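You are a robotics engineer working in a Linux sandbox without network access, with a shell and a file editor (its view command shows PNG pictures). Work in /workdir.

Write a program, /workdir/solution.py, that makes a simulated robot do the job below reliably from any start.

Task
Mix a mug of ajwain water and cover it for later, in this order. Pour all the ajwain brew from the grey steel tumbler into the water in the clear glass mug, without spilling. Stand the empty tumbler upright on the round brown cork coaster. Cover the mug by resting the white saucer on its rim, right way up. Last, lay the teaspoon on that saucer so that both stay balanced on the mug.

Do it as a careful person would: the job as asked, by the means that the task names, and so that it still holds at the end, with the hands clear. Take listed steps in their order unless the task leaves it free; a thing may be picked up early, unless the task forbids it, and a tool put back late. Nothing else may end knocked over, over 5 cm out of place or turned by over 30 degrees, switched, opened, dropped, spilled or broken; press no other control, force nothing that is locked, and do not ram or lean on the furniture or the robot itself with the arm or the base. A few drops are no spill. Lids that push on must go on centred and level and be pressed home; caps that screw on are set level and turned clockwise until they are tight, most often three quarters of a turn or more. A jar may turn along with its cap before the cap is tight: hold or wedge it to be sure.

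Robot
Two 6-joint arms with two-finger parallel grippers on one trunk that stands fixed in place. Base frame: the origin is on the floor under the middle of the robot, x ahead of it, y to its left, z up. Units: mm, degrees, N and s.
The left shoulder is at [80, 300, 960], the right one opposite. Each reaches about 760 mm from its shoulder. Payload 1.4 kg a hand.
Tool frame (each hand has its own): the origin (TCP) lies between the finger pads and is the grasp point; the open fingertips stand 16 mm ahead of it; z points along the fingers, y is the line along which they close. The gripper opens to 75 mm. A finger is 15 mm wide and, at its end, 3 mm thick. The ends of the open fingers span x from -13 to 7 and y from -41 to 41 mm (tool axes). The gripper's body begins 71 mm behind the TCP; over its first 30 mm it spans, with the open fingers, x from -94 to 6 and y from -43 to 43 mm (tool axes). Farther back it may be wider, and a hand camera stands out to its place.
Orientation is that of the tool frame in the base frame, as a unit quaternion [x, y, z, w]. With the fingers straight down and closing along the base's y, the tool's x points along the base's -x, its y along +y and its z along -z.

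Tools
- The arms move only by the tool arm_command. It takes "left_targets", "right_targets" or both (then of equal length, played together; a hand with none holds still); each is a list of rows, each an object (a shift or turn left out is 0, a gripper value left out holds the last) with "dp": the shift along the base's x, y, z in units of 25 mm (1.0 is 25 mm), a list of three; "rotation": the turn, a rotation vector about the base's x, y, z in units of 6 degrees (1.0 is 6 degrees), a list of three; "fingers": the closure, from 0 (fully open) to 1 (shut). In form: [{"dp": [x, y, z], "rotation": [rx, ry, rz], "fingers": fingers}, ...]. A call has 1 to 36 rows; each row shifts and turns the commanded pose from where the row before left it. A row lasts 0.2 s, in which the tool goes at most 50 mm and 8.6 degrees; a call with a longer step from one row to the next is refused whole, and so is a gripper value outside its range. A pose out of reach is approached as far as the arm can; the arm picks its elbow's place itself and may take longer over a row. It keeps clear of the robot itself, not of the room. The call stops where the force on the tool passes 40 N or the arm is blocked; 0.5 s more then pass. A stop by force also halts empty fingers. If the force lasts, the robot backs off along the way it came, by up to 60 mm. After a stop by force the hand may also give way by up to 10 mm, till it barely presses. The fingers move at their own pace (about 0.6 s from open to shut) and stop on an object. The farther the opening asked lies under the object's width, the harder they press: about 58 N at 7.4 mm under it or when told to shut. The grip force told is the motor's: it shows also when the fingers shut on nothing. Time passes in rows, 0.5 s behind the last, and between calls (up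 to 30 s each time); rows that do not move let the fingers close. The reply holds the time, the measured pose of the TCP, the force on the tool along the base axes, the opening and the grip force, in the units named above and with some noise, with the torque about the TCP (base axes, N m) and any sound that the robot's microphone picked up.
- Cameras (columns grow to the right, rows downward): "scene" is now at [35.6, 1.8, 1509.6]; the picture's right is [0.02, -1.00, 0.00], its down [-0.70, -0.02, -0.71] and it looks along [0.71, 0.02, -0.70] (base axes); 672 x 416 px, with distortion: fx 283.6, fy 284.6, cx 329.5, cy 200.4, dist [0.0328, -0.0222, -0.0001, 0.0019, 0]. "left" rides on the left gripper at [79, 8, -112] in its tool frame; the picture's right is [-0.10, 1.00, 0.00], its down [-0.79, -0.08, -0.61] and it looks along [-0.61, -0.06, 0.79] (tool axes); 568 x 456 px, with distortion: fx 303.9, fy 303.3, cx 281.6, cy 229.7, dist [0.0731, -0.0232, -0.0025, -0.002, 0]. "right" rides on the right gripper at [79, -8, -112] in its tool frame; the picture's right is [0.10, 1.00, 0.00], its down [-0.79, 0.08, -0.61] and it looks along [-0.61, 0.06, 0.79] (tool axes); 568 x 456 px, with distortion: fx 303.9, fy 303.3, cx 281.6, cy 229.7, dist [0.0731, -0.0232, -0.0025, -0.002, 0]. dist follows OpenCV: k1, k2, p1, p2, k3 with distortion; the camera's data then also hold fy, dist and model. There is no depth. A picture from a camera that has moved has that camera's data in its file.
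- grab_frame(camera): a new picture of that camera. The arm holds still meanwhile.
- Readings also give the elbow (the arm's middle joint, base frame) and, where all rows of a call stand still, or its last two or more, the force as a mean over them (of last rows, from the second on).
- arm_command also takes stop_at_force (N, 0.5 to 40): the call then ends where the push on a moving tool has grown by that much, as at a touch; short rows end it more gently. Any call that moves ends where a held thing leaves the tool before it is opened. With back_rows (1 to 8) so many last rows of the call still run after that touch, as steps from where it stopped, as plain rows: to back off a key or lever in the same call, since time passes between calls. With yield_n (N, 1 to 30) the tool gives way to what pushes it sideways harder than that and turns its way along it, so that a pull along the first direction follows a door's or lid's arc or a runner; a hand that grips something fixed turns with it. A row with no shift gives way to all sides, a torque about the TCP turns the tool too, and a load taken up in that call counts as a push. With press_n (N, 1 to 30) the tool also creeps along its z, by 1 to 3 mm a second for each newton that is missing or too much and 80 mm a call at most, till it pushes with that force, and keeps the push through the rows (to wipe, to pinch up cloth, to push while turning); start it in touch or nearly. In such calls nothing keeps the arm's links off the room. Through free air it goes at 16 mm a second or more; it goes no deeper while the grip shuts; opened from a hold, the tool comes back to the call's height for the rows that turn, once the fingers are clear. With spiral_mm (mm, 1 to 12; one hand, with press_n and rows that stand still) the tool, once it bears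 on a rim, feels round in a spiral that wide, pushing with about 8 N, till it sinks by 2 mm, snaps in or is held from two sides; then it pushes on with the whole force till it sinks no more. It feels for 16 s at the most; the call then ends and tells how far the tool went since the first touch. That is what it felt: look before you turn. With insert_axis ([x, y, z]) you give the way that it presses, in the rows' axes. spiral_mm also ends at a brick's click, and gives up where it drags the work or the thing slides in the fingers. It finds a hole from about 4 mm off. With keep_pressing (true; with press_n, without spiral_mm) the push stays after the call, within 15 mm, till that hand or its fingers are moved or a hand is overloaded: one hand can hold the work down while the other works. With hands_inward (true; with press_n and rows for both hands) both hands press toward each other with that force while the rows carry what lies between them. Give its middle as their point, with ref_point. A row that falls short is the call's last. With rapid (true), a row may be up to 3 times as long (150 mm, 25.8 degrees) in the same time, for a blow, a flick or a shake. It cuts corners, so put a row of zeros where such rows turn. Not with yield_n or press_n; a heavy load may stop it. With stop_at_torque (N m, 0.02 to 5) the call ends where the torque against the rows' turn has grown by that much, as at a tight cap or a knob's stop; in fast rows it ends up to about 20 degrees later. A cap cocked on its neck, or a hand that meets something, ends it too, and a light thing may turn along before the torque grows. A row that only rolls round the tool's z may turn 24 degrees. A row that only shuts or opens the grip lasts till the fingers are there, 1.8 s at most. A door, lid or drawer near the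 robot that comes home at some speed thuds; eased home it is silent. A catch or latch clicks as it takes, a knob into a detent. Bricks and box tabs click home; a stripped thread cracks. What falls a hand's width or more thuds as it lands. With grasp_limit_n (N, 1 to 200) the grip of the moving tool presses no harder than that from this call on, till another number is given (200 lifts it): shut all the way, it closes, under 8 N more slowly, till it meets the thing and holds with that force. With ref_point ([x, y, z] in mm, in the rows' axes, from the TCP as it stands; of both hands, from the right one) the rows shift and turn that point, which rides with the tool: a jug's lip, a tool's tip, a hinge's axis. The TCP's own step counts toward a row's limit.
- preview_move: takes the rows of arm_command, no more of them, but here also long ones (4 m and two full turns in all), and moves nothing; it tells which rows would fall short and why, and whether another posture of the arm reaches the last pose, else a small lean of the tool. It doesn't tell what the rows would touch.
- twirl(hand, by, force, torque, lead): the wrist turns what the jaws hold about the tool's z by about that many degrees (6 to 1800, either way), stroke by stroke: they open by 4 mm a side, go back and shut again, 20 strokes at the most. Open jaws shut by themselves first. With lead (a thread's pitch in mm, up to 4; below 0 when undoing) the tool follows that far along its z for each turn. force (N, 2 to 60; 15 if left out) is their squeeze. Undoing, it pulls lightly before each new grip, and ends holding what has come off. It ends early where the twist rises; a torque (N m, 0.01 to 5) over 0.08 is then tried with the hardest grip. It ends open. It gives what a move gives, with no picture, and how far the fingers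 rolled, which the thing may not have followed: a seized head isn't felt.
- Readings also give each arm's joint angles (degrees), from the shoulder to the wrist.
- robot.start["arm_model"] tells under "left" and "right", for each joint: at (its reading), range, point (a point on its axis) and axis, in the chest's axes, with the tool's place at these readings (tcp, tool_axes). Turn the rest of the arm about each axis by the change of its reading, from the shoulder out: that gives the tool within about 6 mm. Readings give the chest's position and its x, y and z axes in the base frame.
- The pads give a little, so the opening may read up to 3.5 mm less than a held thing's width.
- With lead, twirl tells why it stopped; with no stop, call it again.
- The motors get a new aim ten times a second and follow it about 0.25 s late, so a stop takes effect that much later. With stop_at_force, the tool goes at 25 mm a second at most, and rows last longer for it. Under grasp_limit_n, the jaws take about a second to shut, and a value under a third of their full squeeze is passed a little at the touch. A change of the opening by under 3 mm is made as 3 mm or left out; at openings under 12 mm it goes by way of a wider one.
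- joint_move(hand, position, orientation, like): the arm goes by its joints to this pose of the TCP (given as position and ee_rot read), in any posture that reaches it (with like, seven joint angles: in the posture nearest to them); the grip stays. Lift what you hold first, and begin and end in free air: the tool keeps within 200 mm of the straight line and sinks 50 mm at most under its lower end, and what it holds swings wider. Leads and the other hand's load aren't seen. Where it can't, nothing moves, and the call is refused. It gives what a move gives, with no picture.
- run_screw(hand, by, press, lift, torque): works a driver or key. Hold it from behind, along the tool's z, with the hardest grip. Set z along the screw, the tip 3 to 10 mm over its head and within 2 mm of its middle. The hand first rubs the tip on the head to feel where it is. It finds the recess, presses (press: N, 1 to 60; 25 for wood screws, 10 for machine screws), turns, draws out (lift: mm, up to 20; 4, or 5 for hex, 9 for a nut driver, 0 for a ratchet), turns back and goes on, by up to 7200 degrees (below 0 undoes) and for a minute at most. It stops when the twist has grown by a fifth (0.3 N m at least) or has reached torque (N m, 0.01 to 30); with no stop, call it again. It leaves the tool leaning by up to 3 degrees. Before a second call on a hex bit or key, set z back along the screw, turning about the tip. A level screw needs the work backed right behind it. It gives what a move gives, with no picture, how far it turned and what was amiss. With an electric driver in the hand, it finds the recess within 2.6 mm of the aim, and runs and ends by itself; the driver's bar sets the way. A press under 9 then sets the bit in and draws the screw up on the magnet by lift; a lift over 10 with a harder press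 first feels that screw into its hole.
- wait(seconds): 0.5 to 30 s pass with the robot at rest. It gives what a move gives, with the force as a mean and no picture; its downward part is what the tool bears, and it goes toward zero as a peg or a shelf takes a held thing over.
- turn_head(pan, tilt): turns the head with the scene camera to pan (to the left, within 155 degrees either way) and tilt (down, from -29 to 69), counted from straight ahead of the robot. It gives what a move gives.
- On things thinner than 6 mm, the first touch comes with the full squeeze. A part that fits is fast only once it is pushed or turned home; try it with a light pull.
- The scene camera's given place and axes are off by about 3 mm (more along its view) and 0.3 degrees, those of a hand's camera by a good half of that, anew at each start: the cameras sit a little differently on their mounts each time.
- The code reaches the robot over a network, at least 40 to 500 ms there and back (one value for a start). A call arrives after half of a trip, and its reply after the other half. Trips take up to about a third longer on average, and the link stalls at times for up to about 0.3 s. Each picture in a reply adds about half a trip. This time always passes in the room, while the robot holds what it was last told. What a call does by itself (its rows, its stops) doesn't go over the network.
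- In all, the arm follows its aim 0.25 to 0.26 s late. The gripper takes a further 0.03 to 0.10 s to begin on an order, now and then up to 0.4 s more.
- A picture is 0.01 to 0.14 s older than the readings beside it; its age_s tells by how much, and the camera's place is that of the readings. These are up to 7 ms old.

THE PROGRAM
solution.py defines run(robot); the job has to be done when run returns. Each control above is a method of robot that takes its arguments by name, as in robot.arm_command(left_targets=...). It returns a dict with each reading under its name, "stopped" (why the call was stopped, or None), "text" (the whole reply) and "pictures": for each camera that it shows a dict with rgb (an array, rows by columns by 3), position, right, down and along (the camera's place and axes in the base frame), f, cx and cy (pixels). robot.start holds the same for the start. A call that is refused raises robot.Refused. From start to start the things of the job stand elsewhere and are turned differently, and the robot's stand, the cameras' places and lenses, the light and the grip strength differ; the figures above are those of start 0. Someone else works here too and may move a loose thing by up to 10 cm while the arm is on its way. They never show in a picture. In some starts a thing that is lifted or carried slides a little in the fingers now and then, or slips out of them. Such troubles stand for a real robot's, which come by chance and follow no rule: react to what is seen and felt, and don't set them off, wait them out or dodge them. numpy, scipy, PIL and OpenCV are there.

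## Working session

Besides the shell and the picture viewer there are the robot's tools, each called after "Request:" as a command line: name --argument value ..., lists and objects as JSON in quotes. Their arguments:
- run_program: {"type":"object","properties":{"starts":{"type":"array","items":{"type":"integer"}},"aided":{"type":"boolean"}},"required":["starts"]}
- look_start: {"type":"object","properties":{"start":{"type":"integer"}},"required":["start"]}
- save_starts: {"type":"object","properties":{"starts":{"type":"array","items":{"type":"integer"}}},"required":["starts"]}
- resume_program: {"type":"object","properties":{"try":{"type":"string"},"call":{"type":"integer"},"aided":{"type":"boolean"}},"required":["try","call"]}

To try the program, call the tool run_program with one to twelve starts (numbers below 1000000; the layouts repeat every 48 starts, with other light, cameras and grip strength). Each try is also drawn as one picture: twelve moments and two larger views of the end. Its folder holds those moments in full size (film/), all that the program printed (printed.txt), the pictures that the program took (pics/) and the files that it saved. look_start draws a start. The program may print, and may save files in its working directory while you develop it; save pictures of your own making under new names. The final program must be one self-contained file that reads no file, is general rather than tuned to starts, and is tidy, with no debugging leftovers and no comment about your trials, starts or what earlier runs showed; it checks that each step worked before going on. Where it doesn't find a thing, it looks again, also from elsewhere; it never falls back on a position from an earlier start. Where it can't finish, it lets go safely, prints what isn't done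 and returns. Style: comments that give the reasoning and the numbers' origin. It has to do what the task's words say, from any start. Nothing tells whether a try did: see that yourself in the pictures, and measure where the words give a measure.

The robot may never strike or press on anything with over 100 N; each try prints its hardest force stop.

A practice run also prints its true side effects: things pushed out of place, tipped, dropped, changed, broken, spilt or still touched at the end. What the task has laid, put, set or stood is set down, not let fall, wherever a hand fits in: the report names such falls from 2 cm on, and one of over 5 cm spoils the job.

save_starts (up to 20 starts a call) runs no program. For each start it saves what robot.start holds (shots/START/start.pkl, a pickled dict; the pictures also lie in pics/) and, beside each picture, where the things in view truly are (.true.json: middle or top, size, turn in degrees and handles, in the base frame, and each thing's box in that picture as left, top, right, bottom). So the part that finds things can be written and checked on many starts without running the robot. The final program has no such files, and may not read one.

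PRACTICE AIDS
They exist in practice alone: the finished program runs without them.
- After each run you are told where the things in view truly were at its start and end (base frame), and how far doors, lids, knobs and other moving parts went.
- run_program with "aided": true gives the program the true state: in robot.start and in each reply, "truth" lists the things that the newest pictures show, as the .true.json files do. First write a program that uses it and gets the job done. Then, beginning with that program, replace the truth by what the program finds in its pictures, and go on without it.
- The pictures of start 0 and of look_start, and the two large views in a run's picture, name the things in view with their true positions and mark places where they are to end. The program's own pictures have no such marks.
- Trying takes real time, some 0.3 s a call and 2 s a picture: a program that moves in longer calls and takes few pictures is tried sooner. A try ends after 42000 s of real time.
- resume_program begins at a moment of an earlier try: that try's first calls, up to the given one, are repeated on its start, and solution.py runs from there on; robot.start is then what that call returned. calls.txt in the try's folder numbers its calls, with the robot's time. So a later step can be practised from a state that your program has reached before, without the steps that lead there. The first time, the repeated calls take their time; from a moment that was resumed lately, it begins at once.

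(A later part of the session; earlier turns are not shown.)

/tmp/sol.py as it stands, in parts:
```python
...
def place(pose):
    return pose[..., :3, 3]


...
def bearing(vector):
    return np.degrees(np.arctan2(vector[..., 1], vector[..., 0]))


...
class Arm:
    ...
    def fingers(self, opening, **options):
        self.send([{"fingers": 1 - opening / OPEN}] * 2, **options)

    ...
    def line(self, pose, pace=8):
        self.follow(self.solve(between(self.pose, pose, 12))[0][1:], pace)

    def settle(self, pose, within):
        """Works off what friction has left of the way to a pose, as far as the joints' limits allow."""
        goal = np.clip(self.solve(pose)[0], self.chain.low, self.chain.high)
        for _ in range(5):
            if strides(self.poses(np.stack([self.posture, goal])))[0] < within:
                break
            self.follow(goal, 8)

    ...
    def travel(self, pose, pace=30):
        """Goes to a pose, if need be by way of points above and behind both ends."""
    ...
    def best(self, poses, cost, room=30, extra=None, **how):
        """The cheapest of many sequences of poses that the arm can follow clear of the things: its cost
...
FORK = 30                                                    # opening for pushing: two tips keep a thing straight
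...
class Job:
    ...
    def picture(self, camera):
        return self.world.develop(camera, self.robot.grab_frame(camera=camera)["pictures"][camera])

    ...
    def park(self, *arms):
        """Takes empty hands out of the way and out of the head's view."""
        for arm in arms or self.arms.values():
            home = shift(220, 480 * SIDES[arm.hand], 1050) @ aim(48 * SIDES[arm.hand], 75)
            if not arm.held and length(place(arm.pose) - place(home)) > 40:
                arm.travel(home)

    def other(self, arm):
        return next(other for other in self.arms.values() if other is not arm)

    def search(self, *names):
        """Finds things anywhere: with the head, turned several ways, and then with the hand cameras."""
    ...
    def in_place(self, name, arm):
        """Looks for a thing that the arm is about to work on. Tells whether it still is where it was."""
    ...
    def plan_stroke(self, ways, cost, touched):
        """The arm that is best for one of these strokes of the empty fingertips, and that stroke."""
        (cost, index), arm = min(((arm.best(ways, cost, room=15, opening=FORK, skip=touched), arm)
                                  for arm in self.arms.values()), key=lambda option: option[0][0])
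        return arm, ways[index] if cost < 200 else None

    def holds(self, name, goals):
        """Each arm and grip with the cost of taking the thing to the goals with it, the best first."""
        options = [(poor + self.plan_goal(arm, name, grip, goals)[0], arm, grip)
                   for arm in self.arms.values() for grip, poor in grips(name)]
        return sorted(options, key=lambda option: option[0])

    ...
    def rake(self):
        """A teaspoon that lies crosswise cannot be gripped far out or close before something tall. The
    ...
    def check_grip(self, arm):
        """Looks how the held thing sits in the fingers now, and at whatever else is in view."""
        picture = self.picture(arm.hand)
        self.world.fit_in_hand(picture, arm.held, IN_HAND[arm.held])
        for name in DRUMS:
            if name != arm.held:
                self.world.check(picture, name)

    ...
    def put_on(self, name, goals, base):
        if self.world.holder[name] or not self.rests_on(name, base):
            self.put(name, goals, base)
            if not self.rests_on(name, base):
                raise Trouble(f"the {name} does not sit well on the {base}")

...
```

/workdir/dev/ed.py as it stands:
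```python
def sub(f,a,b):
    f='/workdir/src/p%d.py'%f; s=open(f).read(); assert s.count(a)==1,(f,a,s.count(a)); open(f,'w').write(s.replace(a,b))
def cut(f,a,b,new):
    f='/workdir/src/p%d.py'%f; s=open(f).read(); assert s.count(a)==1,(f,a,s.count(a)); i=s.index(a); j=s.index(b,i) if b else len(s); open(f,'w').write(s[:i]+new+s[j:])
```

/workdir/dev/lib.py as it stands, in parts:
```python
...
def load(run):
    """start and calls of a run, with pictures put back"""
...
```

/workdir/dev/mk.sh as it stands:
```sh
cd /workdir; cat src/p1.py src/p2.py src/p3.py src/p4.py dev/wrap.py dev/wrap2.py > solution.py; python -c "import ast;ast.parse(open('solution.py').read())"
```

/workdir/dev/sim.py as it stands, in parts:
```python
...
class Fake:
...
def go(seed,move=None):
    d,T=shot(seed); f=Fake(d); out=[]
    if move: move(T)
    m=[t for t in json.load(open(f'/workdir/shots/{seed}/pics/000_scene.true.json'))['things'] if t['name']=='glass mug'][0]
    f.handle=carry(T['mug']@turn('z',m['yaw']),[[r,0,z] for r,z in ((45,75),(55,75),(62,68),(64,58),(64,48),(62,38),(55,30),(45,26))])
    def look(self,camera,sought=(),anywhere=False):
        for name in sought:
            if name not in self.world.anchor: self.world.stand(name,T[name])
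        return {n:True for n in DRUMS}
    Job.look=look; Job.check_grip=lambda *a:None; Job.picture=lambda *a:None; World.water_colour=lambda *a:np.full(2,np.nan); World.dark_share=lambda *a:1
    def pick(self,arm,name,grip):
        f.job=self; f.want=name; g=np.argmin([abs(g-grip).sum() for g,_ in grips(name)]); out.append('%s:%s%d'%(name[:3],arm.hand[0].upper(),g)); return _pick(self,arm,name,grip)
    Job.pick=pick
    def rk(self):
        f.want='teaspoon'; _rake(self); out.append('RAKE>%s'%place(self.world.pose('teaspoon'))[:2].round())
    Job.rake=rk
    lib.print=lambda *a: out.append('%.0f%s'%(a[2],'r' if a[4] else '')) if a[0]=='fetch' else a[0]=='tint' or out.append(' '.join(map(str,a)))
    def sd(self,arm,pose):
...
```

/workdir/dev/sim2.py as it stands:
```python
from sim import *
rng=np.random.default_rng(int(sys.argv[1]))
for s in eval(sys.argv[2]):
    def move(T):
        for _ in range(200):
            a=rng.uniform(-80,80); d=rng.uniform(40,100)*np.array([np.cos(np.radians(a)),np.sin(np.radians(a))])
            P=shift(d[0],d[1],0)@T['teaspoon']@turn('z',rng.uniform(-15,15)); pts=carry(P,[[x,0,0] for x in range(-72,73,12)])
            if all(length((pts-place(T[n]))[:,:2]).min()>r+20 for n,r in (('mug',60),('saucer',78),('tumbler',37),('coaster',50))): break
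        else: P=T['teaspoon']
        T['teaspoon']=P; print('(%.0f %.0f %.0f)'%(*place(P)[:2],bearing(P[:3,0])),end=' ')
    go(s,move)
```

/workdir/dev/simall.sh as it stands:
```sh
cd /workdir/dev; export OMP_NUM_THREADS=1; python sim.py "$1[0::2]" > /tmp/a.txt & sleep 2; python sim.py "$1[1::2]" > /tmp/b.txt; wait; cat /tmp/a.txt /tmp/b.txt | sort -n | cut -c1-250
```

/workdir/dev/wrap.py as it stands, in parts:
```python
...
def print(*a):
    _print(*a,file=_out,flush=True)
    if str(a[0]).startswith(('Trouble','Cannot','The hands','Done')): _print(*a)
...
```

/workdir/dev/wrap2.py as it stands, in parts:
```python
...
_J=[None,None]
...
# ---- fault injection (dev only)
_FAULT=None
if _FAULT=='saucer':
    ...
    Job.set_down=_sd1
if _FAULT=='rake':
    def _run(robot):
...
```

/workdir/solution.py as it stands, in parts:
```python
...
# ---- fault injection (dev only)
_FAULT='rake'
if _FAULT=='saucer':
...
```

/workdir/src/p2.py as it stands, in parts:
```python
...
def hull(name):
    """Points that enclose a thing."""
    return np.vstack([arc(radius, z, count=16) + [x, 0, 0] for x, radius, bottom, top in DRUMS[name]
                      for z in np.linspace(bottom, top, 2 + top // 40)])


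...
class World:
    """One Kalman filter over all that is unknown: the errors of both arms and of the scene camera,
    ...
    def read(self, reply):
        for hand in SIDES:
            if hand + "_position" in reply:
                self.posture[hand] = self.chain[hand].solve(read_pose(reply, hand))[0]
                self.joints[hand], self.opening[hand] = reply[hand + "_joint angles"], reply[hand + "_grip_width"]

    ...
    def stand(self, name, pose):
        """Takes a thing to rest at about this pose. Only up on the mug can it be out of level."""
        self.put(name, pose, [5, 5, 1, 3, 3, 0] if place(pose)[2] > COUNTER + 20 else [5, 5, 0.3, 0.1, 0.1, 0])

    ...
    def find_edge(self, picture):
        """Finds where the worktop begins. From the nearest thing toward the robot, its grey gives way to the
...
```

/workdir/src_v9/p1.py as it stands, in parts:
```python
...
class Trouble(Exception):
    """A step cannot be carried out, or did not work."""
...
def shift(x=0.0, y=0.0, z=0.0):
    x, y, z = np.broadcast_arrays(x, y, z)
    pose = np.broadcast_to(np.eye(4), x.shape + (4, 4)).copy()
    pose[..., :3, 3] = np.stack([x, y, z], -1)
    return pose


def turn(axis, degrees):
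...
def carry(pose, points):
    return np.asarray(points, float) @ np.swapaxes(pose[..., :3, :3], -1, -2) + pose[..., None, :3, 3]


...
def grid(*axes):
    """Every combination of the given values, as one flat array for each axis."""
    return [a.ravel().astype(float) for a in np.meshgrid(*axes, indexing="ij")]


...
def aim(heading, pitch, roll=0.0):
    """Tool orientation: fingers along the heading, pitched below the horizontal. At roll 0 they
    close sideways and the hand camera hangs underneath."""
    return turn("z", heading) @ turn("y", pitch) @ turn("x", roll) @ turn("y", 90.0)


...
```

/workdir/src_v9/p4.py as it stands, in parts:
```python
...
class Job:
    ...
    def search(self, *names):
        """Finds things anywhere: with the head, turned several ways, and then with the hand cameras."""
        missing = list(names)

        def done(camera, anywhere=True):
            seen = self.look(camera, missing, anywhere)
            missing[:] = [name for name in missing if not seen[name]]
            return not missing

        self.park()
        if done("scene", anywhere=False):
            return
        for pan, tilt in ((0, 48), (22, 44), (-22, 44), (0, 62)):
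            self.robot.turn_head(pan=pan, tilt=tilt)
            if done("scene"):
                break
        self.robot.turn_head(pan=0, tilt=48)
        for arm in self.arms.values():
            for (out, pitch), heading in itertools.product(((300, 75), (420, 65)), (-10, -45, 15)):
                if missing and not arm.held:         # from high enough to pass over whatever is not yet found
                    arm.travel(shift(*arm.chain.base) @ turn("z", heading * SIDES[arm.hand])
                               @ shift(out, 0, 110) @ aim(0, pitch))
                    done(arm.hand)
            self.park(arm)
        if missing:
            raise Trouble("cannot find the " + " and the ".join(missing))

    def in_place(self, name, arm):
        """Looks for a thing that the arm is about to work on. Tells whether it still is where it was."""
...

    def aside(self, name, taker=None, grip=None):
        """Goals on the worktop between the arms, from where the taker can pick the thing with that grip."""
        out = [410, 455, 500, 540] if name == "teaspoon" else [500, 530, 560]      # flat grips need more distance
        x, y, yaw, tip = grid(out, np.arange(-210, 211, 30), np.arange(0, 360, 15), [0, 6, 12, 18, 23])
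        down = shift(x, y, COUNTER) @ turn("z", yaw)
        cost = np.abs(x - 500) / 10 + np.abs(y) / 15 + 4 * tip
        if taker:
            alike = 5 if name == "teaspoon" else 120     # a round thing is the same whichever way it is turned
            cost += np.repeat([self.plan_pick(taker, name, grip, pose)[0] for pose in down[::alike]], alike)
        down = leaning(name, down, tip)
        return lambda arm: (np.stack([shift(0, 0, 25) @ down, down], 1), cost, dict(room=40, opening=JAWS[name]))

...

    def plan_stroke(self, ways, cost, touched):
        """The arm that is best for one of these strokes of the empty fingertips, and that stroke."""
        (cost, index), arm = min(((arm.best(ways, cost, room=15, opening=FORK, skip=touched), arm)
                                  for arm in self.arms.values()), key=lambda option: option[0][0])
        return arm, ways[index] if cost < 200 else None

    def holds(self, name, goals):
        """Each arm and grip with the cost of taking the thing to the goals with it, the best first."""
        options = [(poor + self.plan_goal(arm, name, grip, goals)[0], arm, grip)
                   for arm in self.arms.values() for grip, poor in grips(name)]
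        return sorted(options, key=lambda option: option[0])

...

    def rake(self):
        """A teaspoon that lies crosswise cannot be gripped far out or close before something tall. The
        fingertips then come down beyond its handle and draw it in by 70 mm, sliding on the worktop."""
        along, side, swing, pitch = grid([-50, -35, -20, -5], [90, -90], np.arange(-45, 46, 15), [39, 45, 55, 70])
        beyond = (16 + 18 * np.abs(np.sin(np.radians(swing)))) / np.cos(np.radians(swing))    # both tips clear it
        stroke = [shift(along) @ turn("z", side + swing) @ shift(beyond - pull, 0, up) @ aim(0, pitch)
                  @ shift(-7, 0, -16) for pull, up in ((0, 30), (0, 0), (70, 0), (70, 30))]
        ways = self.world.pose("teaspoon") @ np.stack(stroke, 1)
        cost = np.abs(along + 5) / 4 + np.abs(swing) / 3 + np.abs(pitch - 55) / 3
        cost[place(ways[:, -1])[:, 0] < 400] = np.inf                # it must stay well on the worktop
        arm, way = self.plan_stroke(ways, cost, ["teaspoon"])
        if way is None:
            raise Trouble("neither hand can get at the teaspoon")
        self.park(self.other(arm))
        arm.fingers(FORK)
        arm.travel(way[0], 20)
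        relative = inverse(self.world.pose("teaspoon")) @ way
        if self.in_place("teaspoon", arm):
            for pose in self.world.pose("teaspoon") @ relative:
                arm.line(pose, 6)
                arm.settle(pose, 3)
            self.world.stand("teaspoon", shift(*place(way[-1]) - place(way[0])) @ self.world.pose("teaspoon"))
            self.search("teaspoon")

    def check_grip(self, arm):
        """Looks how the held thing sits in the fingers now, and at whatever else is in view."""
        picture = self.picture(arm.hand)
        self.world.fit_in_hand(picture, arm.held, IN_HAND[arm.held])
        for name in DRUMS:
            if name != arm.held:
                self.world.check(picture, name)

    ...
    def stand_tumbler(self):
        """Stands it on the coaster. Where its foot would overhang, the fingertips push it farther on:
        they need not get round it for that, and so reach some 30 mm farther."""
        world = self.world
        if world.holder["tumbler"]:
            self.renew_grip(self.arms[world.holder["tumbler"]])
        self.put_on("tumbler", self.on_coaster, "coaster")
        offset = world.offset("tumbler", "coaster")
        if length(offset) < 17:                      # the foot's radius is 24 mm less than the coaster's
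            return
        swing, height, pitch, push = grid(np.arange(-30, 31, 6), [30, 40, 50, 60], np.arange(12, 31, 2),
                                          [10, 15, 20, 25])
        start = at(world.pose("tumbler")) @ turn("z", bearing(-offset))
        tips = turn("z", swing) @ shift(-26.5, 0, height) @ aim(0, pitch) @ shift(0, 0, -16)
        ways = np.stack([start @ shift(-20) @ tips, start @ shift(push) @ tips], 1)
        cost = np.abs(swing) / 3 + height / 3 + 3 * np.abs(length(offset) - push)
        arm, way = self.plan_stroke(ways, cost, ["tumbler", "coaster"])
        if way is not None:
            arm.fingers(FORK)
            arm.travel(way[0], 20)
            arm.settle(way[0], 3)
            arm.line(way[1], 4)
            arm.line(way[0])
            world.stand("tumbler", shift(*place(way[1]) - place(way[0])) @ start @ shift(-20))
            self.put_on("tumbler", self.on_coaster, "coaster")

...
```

```bash
cd /workdir/dev; python - <<'E'
from ed import *
sub(4,'''            self.park(arm)
            self.look("scene")

''','''            self.park(arm)
            self.look("scene")
        self.world.find_edge(self.picture("scene"))

''')
sub(4,'''        out = [410, 455, 500, 540] if name == "teaspoon" else [500, 530, 560]      # flat grips need more distance
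''','''        out = [410, 455, 500, 540, 580] if name == "teaspoon" else [500, 530, 560, 590]
''')
sub(4,'''        cost = np.abs(x - 500) / 10 + np.abs(y) / 15 + 4 * tip
''','''        cost = np.abs(x - 500) / 10 + np.abs(y) / 15 + 4 * tip + self.brink(name, down)
''')
sub(4,'''    def aside(self, name, taker=None, grip=None):
''','''    def brink(self, name, poses):
        """The cost of leaving a thing in poses near the worktop's edge, which is known to about 10 mm."""
        inside = carry(poses, hull(name))[..., 0].min(-1) - self.world.edge
        return np.where(inside > 10, np.maximum(40 - inside, 0), np.inf)

    def aside(self, name, taker=None, grip=None):
''')
cut(4,'''    def rake(self):
''','''    def check_grip(self, arm):
''','''    def rake(self):
        """A teaspoon that lies crosswise cannot be gripped far out or close before something tall. The
        fingertips then come down beyond it and draw it in. It follows straightest if drawn by its neck."""
        world = self.world
        along, side, swing, pitch, pull = grid([-35, -20, -5, 6], [90, -90], np.arange(-45, 46, 15),
                                               [39, 45, 55, 70], [35, 55, 75])
        beyond = (16 + 18 * np.abs(np.sin(np.radians(swing)))) / np.cos(np.radians(swing))    # both tips clear it
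        lanes = shift(along) @ turn("z", side + swing)
        tips = aim(0, pitch) @ shift(-7, 0, -16)
        strokes = np.stack([lanes @ shift(out, 0, up) @ tips
                            for out, up in ((beyond, 30), (beyond, 0), (-pull, 0), (-pull, 30))], 1)
        drawn = lanes @ shift(-pull - 8) @ turn("z", -side) @ shift(-along)       # it ends square to the fingers
        cost = (6 - along) / 2 + np.abs(swing) / 3 + np.abs(pitch - 55) / 3 + np.abs(pull - 55) / 2
        cost += self.brink("teaspoon", world.pose("teaspoon") @ drawn)
        arm, index = self.plan_stroke(world.pose("teaspoon") @ strokes, cost, ["teaspoon"])
        if index is None:
            raise Trouble("neither hand can get at the teaspoon")
        self.park(self.other(arm))
        arm.fingers(FORK)
        arm.travel(world.pose("teaspoon") @ strokes[index, 0], 20)
        if self.in_place("teaspoon", arm):
            above, *rest = world.pose("teaspoon") @ strokes[index]
            arm.settle(above, 3)
            for pose in rest:
                arm.line(pose, 6)
            world.stand("teaspoon", world.pose("teaspoon") @ drawn[index])
            self.search("teaspoon")

''')
cut(4,'''    def plan_stroke(self, ways, cost, touched):
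''','''    def holds(self, name, goals):
''','''    def plan_stroke(self, ways, cost, touched):
        """The arm that is best for one of these strokes of the empty fingertips, and that stroke's index."""
        (cost, index), arm = min(((arm.best(ways, cost, room=15, opening=FORK, skip=touched), arm)
                                  for arm in self.arms.values()), key=lambda option: option[0][0])
        return arm, index if cost < 200 else None

''')
cut(4,'''        arm, way = self.plan_stroke(ways, cost, ["tumbler", "coaster"])
''','''            self.put_on("tumbler", self.on_coaster, "coaster")

    def covered''','''        arm, index = self.plan_stroke(ways, cost, ["tumbler", "coaster"])
        if index is not None:
            arm.fingers(FORK)
            arm.travel(ways[index, 0], 20)
            arm.settle(ways[index, 0], 3)
            arm.line(ways[index, 1], 4)
            arm.line(ways[index, 0])
            world.stand("tumbler", start @ shift(push[index]))
''')
s=open('/workdir/dev/sim.py').read()
s=s.replace("    Job.look=look;","    door=[t['centre'][0] for t in json.load(open(f'/workdir/shots/{seed}/pics/000_scene.true.json'))['things'] if 'counter cupboard' in t['name']]\n    World.find_edge=lambda w,p: setattr(w,'edge',door[0]-41 if door else 383 if seed==7 else 333)\n    Job.look=look;")
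open('/workdir/dev/sim.py','w').write(s)
E
grep -n "def carry" -A5 ../src/p1.py; grep -n "^DRUMS" -A7 ../src/p2.py
export OMP_NUM_THREADS=1; (python sim2.py 1 "[1,7,9,11,14,21,22,23,24,28,32,40]" > /tmp/a.txt & python sim2.py 2 "[7,9,14,22,24,28,32,40,33,10,25,6]" > /tmp/b.txt; wait); cat /tmp/a.txt /tmp/b.txt | grep -E "RAKE|Trouble|FAIL" | sed -E 's/tum:.*el [0-9]+>/ ... /' | cut -c1-260
```

```text
67:def carry(pose, points):
68-    return np.asarray(points, float) @ np.swapaxes(pose[..., :3, :3], -1, -2) + pose[..., None, :3, 3]
69-
70-
71-def place(pose):
72-    return pose[..., :3, 3]
7:DRUMS = {
8-    "saucer": [(0, 75, 13, 20), (0, 50, 0, 13)],
9-    "coaster": [(0, 50, 0, 6)],
10-    "tumbler": [(0, 38, 40, 93), (0, 30, 0, 40)],
11-    "mug": [(0, 39, 0, 90)],
12-    "teaspoon": [(x, 12, 0, 14) for x in range(-66, 20, 17)] + [(42, 17, 0, 15), (58, 17, 0, 15)],
13-}
14-HEIGHT = {name: drums[0][3] for name, drums in DRUMS.items()}
(604 -34 -83) 22 21s 295 259  ...  2 [off 0 lean 0 sl 23 gap 61] RAKE>[542. -41.] 63 tea:L12 0 [off 360 lean 0 sl 46 gap 62] 2 sau:R1 1 102 tea:R0 64 64 [off 10 lean 12 sl 7 gap 100] Done.  x 475(+4) 503(-101) 694(+4)
(575 111 79) 24 34s 356 25r  ...  inf 22r [off 365 lean 0 sl 54 gap 35] 124 tum:L1 94 94 [off 12 lean 10 sl 6 gap 69] RAKE>[532. 120.] 56 tea:R12 25 [off 209 lean 0 sl 39 gap 100] 2 sau:R1 1 113 tea:R0 64 64 [off 10 lean 12 sl 8 gap 100] Done.  x 545(-97) 531(
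(549 94 -104) 28 19s 286 11  ...  2 [off 0 lean 0 sl 16 gap 57] RAKE>[488. 109.] 57 tea:L13 22 [off 329 lean 0 sl 16 gap 100] 2 sau:L0 1 23 tea:R15 8 [off 0 lean 4 sl 28 gap 100] Done.  x 432(-59) 457(-92) 523(+2)
(631 -109 -71) 22 30s 293 259  ...  2 [off 0 lean 0 sl 23 gap 100] RAKE>[ 571. -129.] 64 tea:L0 0 [off 360 lean 0 sl 44 gap 62] 2 sau:R1 1 102 tea:R0 64 64 [off 10 lean 12 sl 7 gap 100] Done.  x 475(+4) 503(-128) 694(+4)
(637 37 79) 24 36s 382 14r  ...  inf 14r [off 279 lean 0 sl 46 gap 45] 124 tum:L1 94 94 [off 12 lean 10 sl 6 gap 100] RAKE>[575.  49.] RAKE>[533.  56.] 52 tea:R12 25 [off 209 lean 0 sl 39 gap 100] 2 sau:R1 1 113 tea:R0 64 64 [off 10 lean 12 sl 8 gap 100] Done.
(534 76 -103) 28 19s 286 11  ...  2 [off 0 lean 0 sl 16 gap 77] RAKE>[473.  90.] 51 tea:L12 18 [off 329 lean 0 sl 16 gap 100] 2 sau:L0 1 23 tea:R15 8 [off 0 lean 4 sl 28 gap 100] Done.  x 432(-59) 457(-77) 523(+2)
(546 -247 99) 32 18s 285 59  ...  1 [off 0 lean 0 sl 29 gap 63] RAKE>[ 484. -257.] 21 tea:R16 1 [off 341 lean 0 sl 50 gap 100] 2 sau:R1 1 35 tea:R21 27 [off 10 lean 14 sl 15 gap 79] Done.  x 468(+4) 487(-59) 645(-40)
```

```bash
cd /workdir; python - <<'E'
s=open('dev/wrap2.py').read()
s=s[:s.index("if _FAULT=='rake':")]+'''_rk=Job.rake; _raked=[]
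def _rk2(self):
    w=self.world; _J[1]='teaspoon'; a=w.pose('teaspoon'); _rk(self); b=w.pose('teaspoon')
    print('RAKE',place(a)[:2],'%.0f'%bearing(a[:3,0]),'->',place(b)[:2],'%.0f'%bearing(b[:3,0]),'edge %.0f'%w.edge)
    if place(b)[0]<place(a)[0]-20 and self.can_take is not None: _raked.append(1)
Job.rake=_rk2
if _FAULT=='rake':
    _ft=Job.fetch
    def _ft2(self,name,*a,**k):
        for _ in range(2):
            if name=='teaspoon' and not _raked and not self.world.holder[name]:
                try: self.rake()
                except Trouble as t: print('forced rake:',t); _raked.append(0)
        return _ft(self,name,*a,**k)
    Job.fetch=_ft2
'''
s=s.replace("_FAULT=None","_FAULT='rake'")
open('dev/wrap2.py','w').write(s)
E
sh dev/mk.sh; sed -i "s/^_FAULT='rake'/_FAULT=None/" dev/wrap2.py; cd dev; (sh simall.sh "list(range(48))" > all48.txt 2>&1 &) ; echo started
```

```text
started
```

Request:
run_program --starts '[24,32,40,9,22,224]'

```text
start 24: the program ran to its end; ended at 695 s after 280 calls; force stops 0; side effects: none; picture: runs/042_start24/film.png
truly, at the start (base frame, mm): steel tumbler middle [642.0, 321.0, 957.0], turned 57.0 degrees; glass mug middle [743.0, -9.0, 955.0], turned 9.0 degrees; coaster middle [816.0, 230.0, 913.0], turned 78.0 degrees; saucer middle [641.0, -170.0, 920.0], turned -76.0 degrees; rim of the glass mug top [728.0, -11.0, 1000.0], turned 177.0 degrees; teaspoon middle [545.0, 53.0, 918.0], turned 76.0 degrees; left counter cupboard door middle [524.0, 239.0, 511.0], turned to 0.0 degrees (shut 0.0, open 108.0); right counter cupboard door middle [524.0, -159.0, 511.0], turned to 0.0 degrees (shut 0.0, open 108.0); narrow unit drawer middle [724.0, -560.0, 781.0], slid to 0.0 (shut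 0.0, open 475.0)
truly, at the end (base frame, mm): steel tumbler middle [757.0, 237.0, 961.0], turned 28.0 degrees; glass mug middle [743.0, -9.0, 955.0], turned 9.0 degrees; coaster middle [816.0, 230.0, 913.0], turned 78.0 degrees; saucer middle [641.0, -170.0, 920.0], turned -76.0 degrees; rim of the glass mug top [728.0, -11.0, 1000.0], turned 177.0 degrees; teaspoon middle [545.0, 53.0, 918.0], turned 76.0 degrees
truly, parts that move: left counter cupboard door turns from 0 (shut) to 108 (open) degrees: 0 at the start, 0 to 0 on the way, 0 at the end; right counter cupboard door turns from 0 (shut) to 108 (open) degrees: 0 at the start, 0 to 0 on the way, 0 at the end; narrow unit drawer slides from 0 (shut) to 475 (open) mm: 0 at the start, 0 to 0 on the way, 0 at the end; grinder dial turns from 0 (shut) to 144 (open) degrees: 0 at the start, 0 to 0 on the way, 0 at the end; kettle switch turns from 0 (shut) to 14 (open) degrees: 0 at the start, 0 to 0 on the way, 0 at the end; kitchen scale tare button slides from 0 (shut) to 2 (open) mm: -0 at the start, -0 to -0 on the way, -0 at the end; kettle lid turns from 0 (shut) to 82 (open) degrees: -0 at the start, -0 to -0 on the way, -0 at the end; top drawer slides from 0 (shut) to 475 (open) mm: 0 at the start, 0 to 0 on the way, 0 at the end
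Trouble: the tumbler does not sit well on the coaster.
Trouble: neither arm can take the tumbler to its place.
Trouble: neither arm can take the tumbler to its place.
Trouble: neither arm can take the tumbler to its place.
Trouble: neither arm can take the tumbler to its place.
Trouble: neither arm can take the tumbler to its place.
Trouble: neither arm can take the tumbler to its place.
Cannot go on: 7 attempts have failed. Not done, or not checked at the end: stand the tumbler on the coaster; cover the mug with the saucer; lay the teaspoon on the saucer.

start 32: the program ran to its end; ended at 465 s after 178 calls; force stops 0; side effects: none; picture: runs/042_start32/film.png
truly, at the start (base frame, mm): steel tumbler middle [464.0, 48.0, 957.0], turned -141.0 degrees; glass mug middle [667.0, -35.0, 955.0], turned -115.0 degrees; coaster middle [708.0, 126.0, 913.0], turned -146.0 degrees; saucer middle [685.0, -287.0, 920.0], turned -159.0 degrees; rim of the glass mug top [673.0, -21.0, 1000.0], turned 53.0 degrees; teaspoon middle [482.0, -216.0, 918.0], turned 108.0 degrees; kitchen scale tare button middle [678.0, 409.0, 929.0], slid to -0.0 (shut 0.0, open 2.0); right counter cupboard door middle [424.0, -309.0, 511.0], turned to 0.0 degrees (shut 0.0, open 108.0); top drawer middle [622.0, 590.0, 779.0], slid to 0.0 (shut 0.0, open 475.0); left counter cupboard door middle [424.0, 89.0, 511.0], turned to 0.0 degrees (shut 0.0, open 108.0)
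truly, at the end (base frame, mm): steel tumbler middle [714.0, 125.0, 963.0], turned -126.0 degrees; glass mug middle [667.0, -35.0, 955.0], turned -116.0 degrees; coaster middle [708.0, 126.0, 913.0], turned -146.0 degrees; saucer middle [674.0, -19.0, 1008.0], turned -136.0 degrees; rim of the glass mug top [673.0, -21.0, 1000.0], turned 52.0 degrees; teaspoon middle [673.0, -17.0, 1022.0], turned -155.0 degrees
truly, parts that move: kitchen scale tare button slides from 0 (shut) to 2 (open) mm: -0 at the start, -0 to -0 on the way, -0 at the end; right counter cupboard door turns from 0 (shut) to 108 (open) degrees: 0 at the start, 0 to 0 on the way, 0 at the end; top drawer slides from 0 (shut) to 475 (open) mm: 0 at the start, 0 to 0 on the way, 0 at the end; left counter cupboard door turns from 0 (shut) to 108 (open) degrees: 0 at the start, 0 to 0 on the way, 0 at the end; grinder dial turns from 0 (shut) to 144 (open) degrees: 0 at the start, 0 to 0 on the way, 0 at the end; kettle switch turns from 0 (shut) to 14 (open) degrees: 0 at the start, 0 to 0 on the way, 0 at the end; kettle lid turns from 0 (shut) to 82 (open) degrees: -0 at the start, -0 to -0 on the way, -0 at the end; second drawer slides from 0 (shut) to 475 (open) mm: 0 at the start, 0 to 0 on the way, 0 at the end
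Done.

start 40: the program ran to its end; ended at 304 s after 93 calls; force stops 0; side effects: steel tumbler is still touched; picture: runs/042_start40/film.png
truly, at the start (base frame, mm): steel tumbler middle [460.0, 161.0, 957.0], turned 8.0 degrees; glass mug middle [592.0, 30.0, 955.0], turned 84.0 degrees; coaster middle [765.0, 27.0, 913.0], turned -138.0 degrees; saucer middle [644.0, -145.0, 920.0], turned -9.0 degrees; rim of the glass mug top [591.0, 15.0, 1000.0], turned -108.0 degrees; teaspoon middle [513.0, -48.0, 918.0], turned -95.0 degrees; right counter cupboard door middle [424.0, -259.0, 511.0], turned to 0.0 degrees (shut 0.0, open 108.0); kitchen scale tare button middle [678.0, 459.0, 929.0], slid to -0.0 (shut 0.0, open 2.0); left counter cupboard door middle [424.0, 139.0, 511.0], turned to 0.0 degrees (shut 0.0, open 108.0)
truly, at the end (base frame, mm): steel tumbler middle [687.0, 60.0, 990.0], turned -12.0 degrees; glass mug middle [593.0, 30.0, 955.0], turned 84.0 degrees; coaster middle [765.0, 27.0, 913.0], turned -138.0 degrees; saucer middle [644.0, -145.0, 920.0], turned -9.0 degrees; rim of the glass mug top [591.0, 15.0, 1000.0], turned -108.0 degrees; teaspoon middle [513.0, -48.0, 918.0], turned -95.0 degrees; kettle switch middle [893.0, 52.0, 948.0], turned to 0.0 degrees (shut 0.0, open 14.0); grinder dial middle [852.0, 231.0, 982.0], turned to 0.0 degrees (shut 0.0, open 144.0); kettle middle [981.0, 58.0, 1014.0], turned -98.0 degrees; kettle base middle [986.0, 89.0, 921.0], turned -98.0 degrees; kettle lid middle [985.0, 85.0, 1105.0], turned to -0.0 degrees (shut 0.0, open 82.0); mixer grinder middle [929.0, 268.0, 988.0], turned -65.0 degrees; grinder jar middle [919.0, 289.0, 1109.0], turned 115.0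 degrees; grinder jar lid middle [929.0, 268.0, 1172.0], turned 115.0 degrees; black dish middle [968.0, -174.0, 917.0], turned -99.0 degrees; kitchen scale tare button middle [678.0, 459.0, 929.0], slid to -0.0 (shut 0.0, open 2.0)
truly, parts that move: right counter cupboard door turns from 0 (shut) to 108 (open) degrees: 0 at the start, 0 to 0 on the way, 0 at the end; kitchen scale tare button slides from 0 (shut) to 2 (open) mm: -0 at the start, -0 to -0 on the way, -0 at the end; left counter cupboard door turns from 0 (shut) to 108 (open) degrees: 0 at the start, 0 to 0 on the way, 0 at the end; grinder dial turns from 0 (shut) to 144 (open) degrees: 0 at the start, 0 to 0 on the way, 0 at the end; kettle switch turns from 0 (shut) to 14 (open) degrees: 0 at the start, 0 to 0 on the way, 0 at the end; kettle lid turns from 0 (shut) to 82 (open) degrees: -0 at the start, -0 to -0 on the way, -0 at the end
Trouble: neither arm can take the tumbler to its place.
Trouble: neither arm can take the tumbler to its place.
Trouble: neither arm can take the tumbler to its place.
Trouble: neither arm can take the tumbler to its place.
Trouble: neither arm can take the tumbler to its place.
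Trouble: neither arm can take the tumbler to its place.
Trouble: neither arm can take the tumbler to its place.
Cannot go on: 7 attempts have failed. Not done, or not checked at the end: stand the tumbler on the coaster; cover the mug with the saucer; lay the teaspoon on the saucer.
The hands are not clear: no free spot for the tumbler, which the left hand still holds.

start 9: the program ran to its end; ended at 391 s after 160 calls; force stops 0; side effects: none; picture: runs/042_start9/film.png
truly, at the start (base frame, mm): steel tumbler middle [488.0, 124.0, 957.0], turned 9.0 degrees; glass mug middle [615.0, -48.0, 955.0], turned 100.0 degrees; coaster middle [717.0, 264.0, 913.0], turned -173.0 degrees; saucer middle [704.0, -244.0, 920.0], turned -28.0 degrees; rim of the glass mug top [618.0, -63.0, 1000.0], turned -92.0 degrees; teaspoon middle [502.0, -109.0, 918.0], turned 69.0 degrees; right counter cupboard door middle [424.0, -259.0, 511.0], turned to 0.0 degrees (shut 0.0, open 108.0); kitchen scale tare button middle [678.0, 459.0, 929.0], slid to -0.0 (shut 0.0, open 2.0); left counter cupboard door middle [424.0, 139.0, 511.0], turned to 0.0 degrees (shut 0.0, open 108.0)
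truly, at the end (base frame, mm): steel tumbler middle [725.0, 265.0, 963.0], turned 29.0 degrees; glass mug middle [616.0, -48.0, 955.0], turned 100.0 degrees; coaster middle [717.0, 264.0, 913.0], turned -173.0 degrees; saucer middle [619.0, -63.0, 1008.0], turned -10.0 degrees; rim of the glass mug top [618.0, -63.0, 1000.0], turned -92.0 degrees; teaspoon middle [604.0, -71.0, 1021.0], turned 20.0 degrees
truly, parts that move: right counter cupboard door turns from 0 (shut) to 108 (open) degrees: 0 at the start, 0 to 0 on the way, 0 at the end; kitchen scale tare button slides from 0 (shut) to 2 (open) mm: -0 at the start, -0 to -0 on the way, -0 at the end; left counter cupboard door turns from 0 (shut) to 108 (open) degrees: 0 at the start, 0 to 0 on the way, 0 at the end; grinder dial turns from 0 (shut) to 144 (open) degrees: 0 at the start, 0 to 0 on the way, 0 at the end; kettle switch turns from 0 (shut) to 14 (open) degrees: 0 at the start, 0 to 0 on the way, 0 at the end; kettle lid turns from 0 (shut) to 82 (open) degrees: -0 at the start, -0 to -0 on the way, -0 at the end; top drawer slides from 0 (shut) to 475 (open) mm: 0 at the start, 0 to 0 on the way, 0 at the end; narrow unit drawer slides from 0 (shut) to 475 (open) mm: 0 at the start, 0 to 0 on the way, 0 at the end
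Done.

start 22: the program ran to its end; ended at 1085 s after 447 calls; force stops 0; side effects: none; picture: runs/042_start22/film.png
truly, at the start (base frame, mm): steel tumbler middle [471.0, 80.0, 957.0], turned -144.0 degrees; glass mug middle [758.0, -50.0, 955.0], turned 50.0 degrees; coaster middle [609.0, 133.0, 913.0], turned -137.0 degrees; saucer middle [690.0, -306.0, 920.0], turned -82.0 degrees; rim of the glass mug top [748.0, -61.0, 1000.0], turned -142.0 degrees; teaspoon middle [555.0, -112.0, 918.0], turned -82.0 degrees; kitchen scale tare button middle [678.0, 409.0, 929.0], slid to -0.0 (shut 0.0, open 2.0); right counter cupboard door middle [424.0, -309.0, 511.0], turned to 0.0 degrees (shut 0.0, open 108.0); top drawer middle [622.0, 590.0, 779.0], slid to 0.0 (shut 0.0, open 475.0); left counter cupboard door middle [424.0, 89.0, 511.0], turned to 0.0 degrees (shut 0.0, open 108.0)
truly, at the end (base frame, mm): steel tumbler middle [606.0, 133.0, 963.0], turned -166.0 degrees; glass mug middle [758.0, -50.0, 955.0], turned 49.0 degrees; coaster middle [609.0, 133.0, 913.0], turned -138.0 degrees; saucer middle [761.0, -55.0, 1010.0], turned -60.0 degrees; rim of the glass mug top [748.0, -61.0, 1000.0], turned -143.0 degrees; teaspoon middle [728.0, -65.0, 1014.0], turned 19.0 degrees
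truly, parts that move: kitchen scale tare button slides from 0 (shut) to 2 (open) mm: -0 at the start, -0 to -0 on the way, -0 at the end; right counter cupboard door turns from 0 (shut) to 108 (open) degrees: 0 at the start, 0 to 0 on the way, 0 at the end; top drawer slides from 0 (shut) to 475 (open) mm: 0 at the start, 0 to 0 on the way, 0 at the end; left counter cupboard door turns from 0 (shut) to 108 (open) degrees: 0 at the start, 0 to 0 on the way, 0 at the end; grinder dial turns from 0 (shut) to 144 (open) degrees: 0 at the start, 0 to 0 on the way, 0 at the end; kettle switch turns from 0 (shut) to 14 (open) degrees: 0 at the start, 0 to 0 on the way, 0 at the end; kettle lid turns from 0 (shut) to 82 (open) degrees: -0 at the start, -0 to -0 on the way, -0 at the end; narrow unit drawer slides from 0 (shut) to 475 (open) mm: 0 at the start, 0 to 0 on the way, 0 at the end
Trouble: cannot find the saucer.
Trouble: cannot find the saucer.
Trouble: cannot find the saucer.
Trouble: cannot find the saucer.
Trouble: cannot find the saucer.
Trouble: cannot find the saucer.
Trouble: cannot find the saucer.
Cannot go on: 7 attempts have failed. Not done, or not checked at the end: stand the tumbler on the coaster; cover the mug with the saucer; lay the teaspoon on the saucer.

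start 224: the program ran to its end; ended at 498 s after 183 calls; force stops 0; side effects: none; picture: runs/042_start224/film.png
truly, at the start (base frame, mm): steel tumbler middle [464.0, 48.0, 957.0], turned -141.0 degrees; glass mug middle [667.0, -35.0, 955.0], turned -115.0 degrees; coaster middle [708.0, 126.0, 913.0], turned -146.0 degrees; saucer middle [685.0, -287.0, 920.0], turned -159.0 degrees; rim of the glass mug top [673.0, -21.0, 1000.0], turned 53.0 degrees; teaspoon middle [482.0, -216.0, 918.0], turned 108.0 degrees; kitchen scale tare button middle [678.0, 409.0, 929.0], slid to -0.0 (shut 0.0, open 2.0); right counter cupboard door middle [424.0, -309.0, 511.0], turned to 0.0 degrees (shut 0.0, open 108.0); top drawer middle [622.0, 590.0, 779.0], slid to 0.0 (shut 0.0, open 475.0); left counter cupboard door middle [424.0, 89.0, 511.0], turned to 0.0 degrees (shut 0.0, open 108.0)
truly, at the end (base frame, mm): steel tumbler middle [707.0, 127.0, 963.0], turned -143.0 degrees; glass mug middle [667.0, -35.0, 955.0], turned -116.0 degrees; coaster middle [708.0, 126.0, 913.0], turned -146.0 degrees; saucer middle [673.0, -21.0, 1008.0], turned -138.0 degrees; rim of the glass mug top [673.0, -21.0, 1000.0], turned 52.0 degrees; teaspoon middle [664.0, -23.0, 1023.0], turned -156.0 degrees
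truly, parts that move: kitchen scale tare button slides from 0 (shut) to 2 (open) mm: -0 at the start, -0 to -0 on the way, -0 at the end; right counter cupboard door turns from 0 (shut) to 108 (open) degrees: 0 at the start, 0 to 0 on the way, 0 at the end; top drawer slides from 0 (shut) to 475 (open) mm: 0 at the start, 0 to 0 on the way, 0 at the end; left counter cupboard door turns from 0 (shut) to 108 (open) degrees: 0 at the start, 0 to 0 on the way, 0 at the end; grinder dial turns from 0 (shut) to 144 (open) degrees: 0 at the start, 0 to 0 on the way, 0 at the end; kettle switch turns from 0 (shut) to 14 (open) degrees: 0 at the start, 0 to 0 on the way, 0 at the end; kettle lid turns from 0 (shut) to 82 (open) degrees: -0 at the start, -0 to -0 on the way, -0 at the end; second drawer slides from 0 (shut) to 475 (open) mm: 0 at the start, 0 to 0 on the way, 0 at the end
Done.
```

```bash
cd /workdir; echo == 24; grep -n "" runs/042_start24/dev.txt | awk -F: '$1>55' | grep -v "^[0-9]*:Trouble: neither" | cut -d: -f2- | cut -c1-140 | head -75; echo == 40; tail -n 22 runs/042_start40/dev.txt | cut -c1-140
```

```text
== 24
 197 #77 jaws0   r  w 59.0 | est [560.5 209.7 956.4] 0 | 
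 200 #78 line    r err [ -5.8  -5.5 -12.7  -1.    1.2  -0. ] w 59.0 | est [555.5 204.2 942.3] 6 | 
     #79 grip  tum w59.0 LOST d5 h52 p22 lean 6
fetch tumbler 160.02610640004943 0 False
fetch tumbler 160.02610640004943 250.0261064000496 False
     #81 grip  tum w60.8 [-11.   0.  -7.  -0.   6.   1.] d9 h41 p16 lean 6
     #82 scene coa+ tea+  find-mug?
     #83 right coa+ tum+ mug+ d[-10.    0.5   3.3  -0.4   5.9   1. ]
fetch tumbler 40.91142419120873 0 False
     #85 grip  tum w60.8 [ 1.  0.  1.  0.  0. -0.] d8 h42 p16 lean 0
     #86 scene coa+ mug+
     #87 right coa+ tum+0.71 mug+0.66 d[-9.1  0.5  6.  -0.4  6.6  0.9]
 228 #88 line    r err [-0.7 -0.1 -1.6 -0.1  0.4  0.1] w 60.8 | est [537.7 -13.  992.8] 0 | 
water -0.01 -0.13
     #91 right coa+ tum- mug+
     #92 grip  tum w59.9 [ -7.   1.   1.  -1. -14.   1.] d-1 h35 p29 lean 45
     #94 grip  tum w59.9 [ 0. -0.  1.  0.  1. -0.] d-1 h36 p28 lean 60
     #96 grip  tum w59.7 [-0. -0.  0.  0.  0. -0.] d-2 h35 p28 lean 83
     #98 grip  tum w59.7 [-0. -0. -0.  0.  1. -0.] d-1 h35 p27 lean 106
     #104 grip  tum w59.5 [-0.  0.  0. -0. -0. -0.] d-1 h35 p28 lean 0
water -0.03 -0.32
fetch tumbler 41.31129297949743 0 False
     #107 grip  tum w56.6 [-5. -0.  4.  1.  1. -1.] d-7 h33 p27 lean 2
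 297 #108 line    r err [ 0.3 -0.3 -3.7 -0.2  0.1 -0.2] w 56.6 | est [530.4 209.7 977.7] 0 | 
SET tumbler [530. 210. 910.] lean 0 pitch 27
 298 #109 line    r err [-0.5 -0.9 -1.2  0.1  0.1  0.2] w 56.6 | est [529.5 209.1 963.3] 0 | 
 298 #109 settle  r err [-0.5 -0.9 -1.2  0.1  0.1  0.2] w 56.6 | est [529.5 209.1 963.3] 0 | 
 300 #110 line    r err [ 0.5  1.3  4.   0.9 -0.5  0.1] w 56.4 | est [530.4 211.3 958.9] 1 | 
 303 #112 jaws75  r  w 75.0 | est [530.9 212.  956.5] 0 | 
 305 #113 line    r err [-0.8 -1.3 -5.6 -0.6  0.5  0.2] w 75.0 | est [530.9 212.  956.5] 0 | 
 308 #114 line    r err [-0.7 -1.9 -4.4 -0.7  0.7 -0.1] w 75.0 | est [530.9 212.  956.5] 0 | 
     #117 scene sau+ coa+ tum+ mug+ tea+
fetch tumbler 254.32673143682348 254.32673143682348 False
PICK tumbler left 2
     #120 scene sau+ coa+ tum- find-tum? mug+ tea+
     #121 left  sau+ coa+ tum+ mug+ tea+
     #123 scene sau+ coa+ mug+ tea+  find-tum?
     #124 left  coa+ tum+ mug-
 337 #125 line    l err [ 0.7 -0.4  1.5 -0.1 -0.1 -0.2] w 75.0 | est [533.2 214.5 956.8] 0 | 
 337 #125 settle  l err [ 0.7 -0.4  1.5 -0.1 -0.1 -0.2] w 75.0 | est [533.2 214.5 956.8] 0 | 
 339 #126 jaws0   l  w 63.2 | est [533.2 214.5 956.8] 0 | 
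 340 #127 jaws75  l  w 75.0 | est [533.2 214.5 956.8] 0 | 
 341 #128 line    l err [ 0.8 -0.2  1.1 -0.  -0.2 -0. ] w 75.0 | est [533.2 214.5 956.8] 0 | 
 343 #129 jaws0   l  w 71.9 | est [533.2 214.5 956.8] 0 | 
 345 #130 line    l err [-0.6  0.4  1.8 -0.1  0.   0.1] w 71.9 | est [537.8 212.9 992.2] 0 | 
     #131 grip  tum w71.9 [ 4.  1. -4. -1.  1.  1.] d10 h55 p21 lean 1
fetch tumbler 185.41422185456622 0 False
fetch tumbler 185.41422185456622 250.08670368037588 False
     #133 grip  tum w71.9 [ 0. -0. -0.  0. -0. -0.] d11 h55 p22 lean 10
     #134 scene sau+ mug+ tea+  find-coa?
     #135 left  coa+ tum+0.72 d[ 4.5  0.7 -4.3 -0.4  0.2  0.3]
 357 #136 line    l err [-0.6  0.3 -3.   0.1  0.4 -0.1] w 71.9 | est [723.5 233.1 993.4] 10 | 
SET tumbler [785.  226.5 932.1] lean 10 pitch 12
 362 #137 line    l err [-1.3  0.1  1.1  0.1  0.1  0.1] w 71.9 | est [775.7 227.4 986.9] 10 | 
 363 #138 settle  l err [-1.  -0.  -5.8 -0.1  0.6  0.2] w 71.9 | est [775.9 227.4 980. ] 9 | 
 365 #139 line    l err [-1.7  0.2 -1.7 -0.1  0.2 -0.1] w 71.9 | est [775.3 227.5 974.1] 10 | 
 367 #141 jaws75  l  w 75.0 | est [783.2 226.6 962. ] 0 | 
 371 #142 line    l err [-1.1  0.1 -6.7  0.1  0.6 -0.1] w 75.0 | est [783.2 226.6 962. ] 0 | 
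 374 #143 line    l err [ 0.2  0.3  0.3  0.1 -0.5  0.1] w 75.0 | est [783.2 226.6 962. ] 0 | 
     #146 scene sau+ coa- find-coa? tum- find-tum? mug+ tea+
     #148 scene sau+ coa- find-coa? tum- find-tum? mug+ tea+
     #150 scene sau+ coa+0.73 tum+ find-tum? mug+ tea+
     #152 scene sau+ coa+ tum- find-tum? mug+ tea+
     #154 scene sau+ coa+ tum+0.72 find-tum? mug+ tea+
     #157 left  sau+ coa+  find-tum?
     #159 left  sau+  find-tum?
     #161 left   find-tum?
     #163 left  sau+ tum- find-tum? tea+
     #165 left  sau+ mug+ tea+  find-tum=[   9.4 -247.8]
Trouble: the tumbler does not sit well on the coaster.
     #167 scene sau+ coa- find-coa? tum- find-tum? mug+ tea+
     #169 scene sau+ coa- find-coa? tum- find-tum? mug+ tea+
     #171 scene sau+ coa- find-coa? tum- find-tum? mug+ tea+
     #173 scene sau+ coa- find-coa? tum- find-tum? mug+ tea+
     #175 scene sau+ coa- find-coa? tum- find-tum? mug+ tea+
== 40
fetch tumbler inf 194.2345770386409 False
Trouble: neither arm can take the tumbler to its place.
fetch tumbler inf 0 False
fetch tumbler inf 194.2345770386409 False
Trouble: neither arm can take the tumbler to its place.
fetch tumbler inf 0 False
fetch tumbler inf 194.2345770386409 False
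Trouble: neither arm can take the tumbler to its place.
fetch tumbler inf 0 False
fetch tumbler inf 194.2345770386409 False
Trouble: neither arm can take the tumbler to its place.
fetch tumbler inf 0 False
fetch tumbler inf 194.2345770386409 False
Trouble: neither arm can take the tumbler to its place.
fetch tumbler inf 0 False
fetch tumbler inf 194.2345770386409 False
Trouble: neither arm can take the tumbler to its place.
fetch tumbler inf 0 False
fetch tumbler inf 194.2345770386409 False
Trouble: neither arm can take the tumbler to its place.
Cannot go on: 7 attempts have failed. Not done, or not checked at the end: stand the tumbler on the coaster; cover the mug with the saucer; 
The hands are not clear: no free spot for the tumbler, which the left hand still holds.
```

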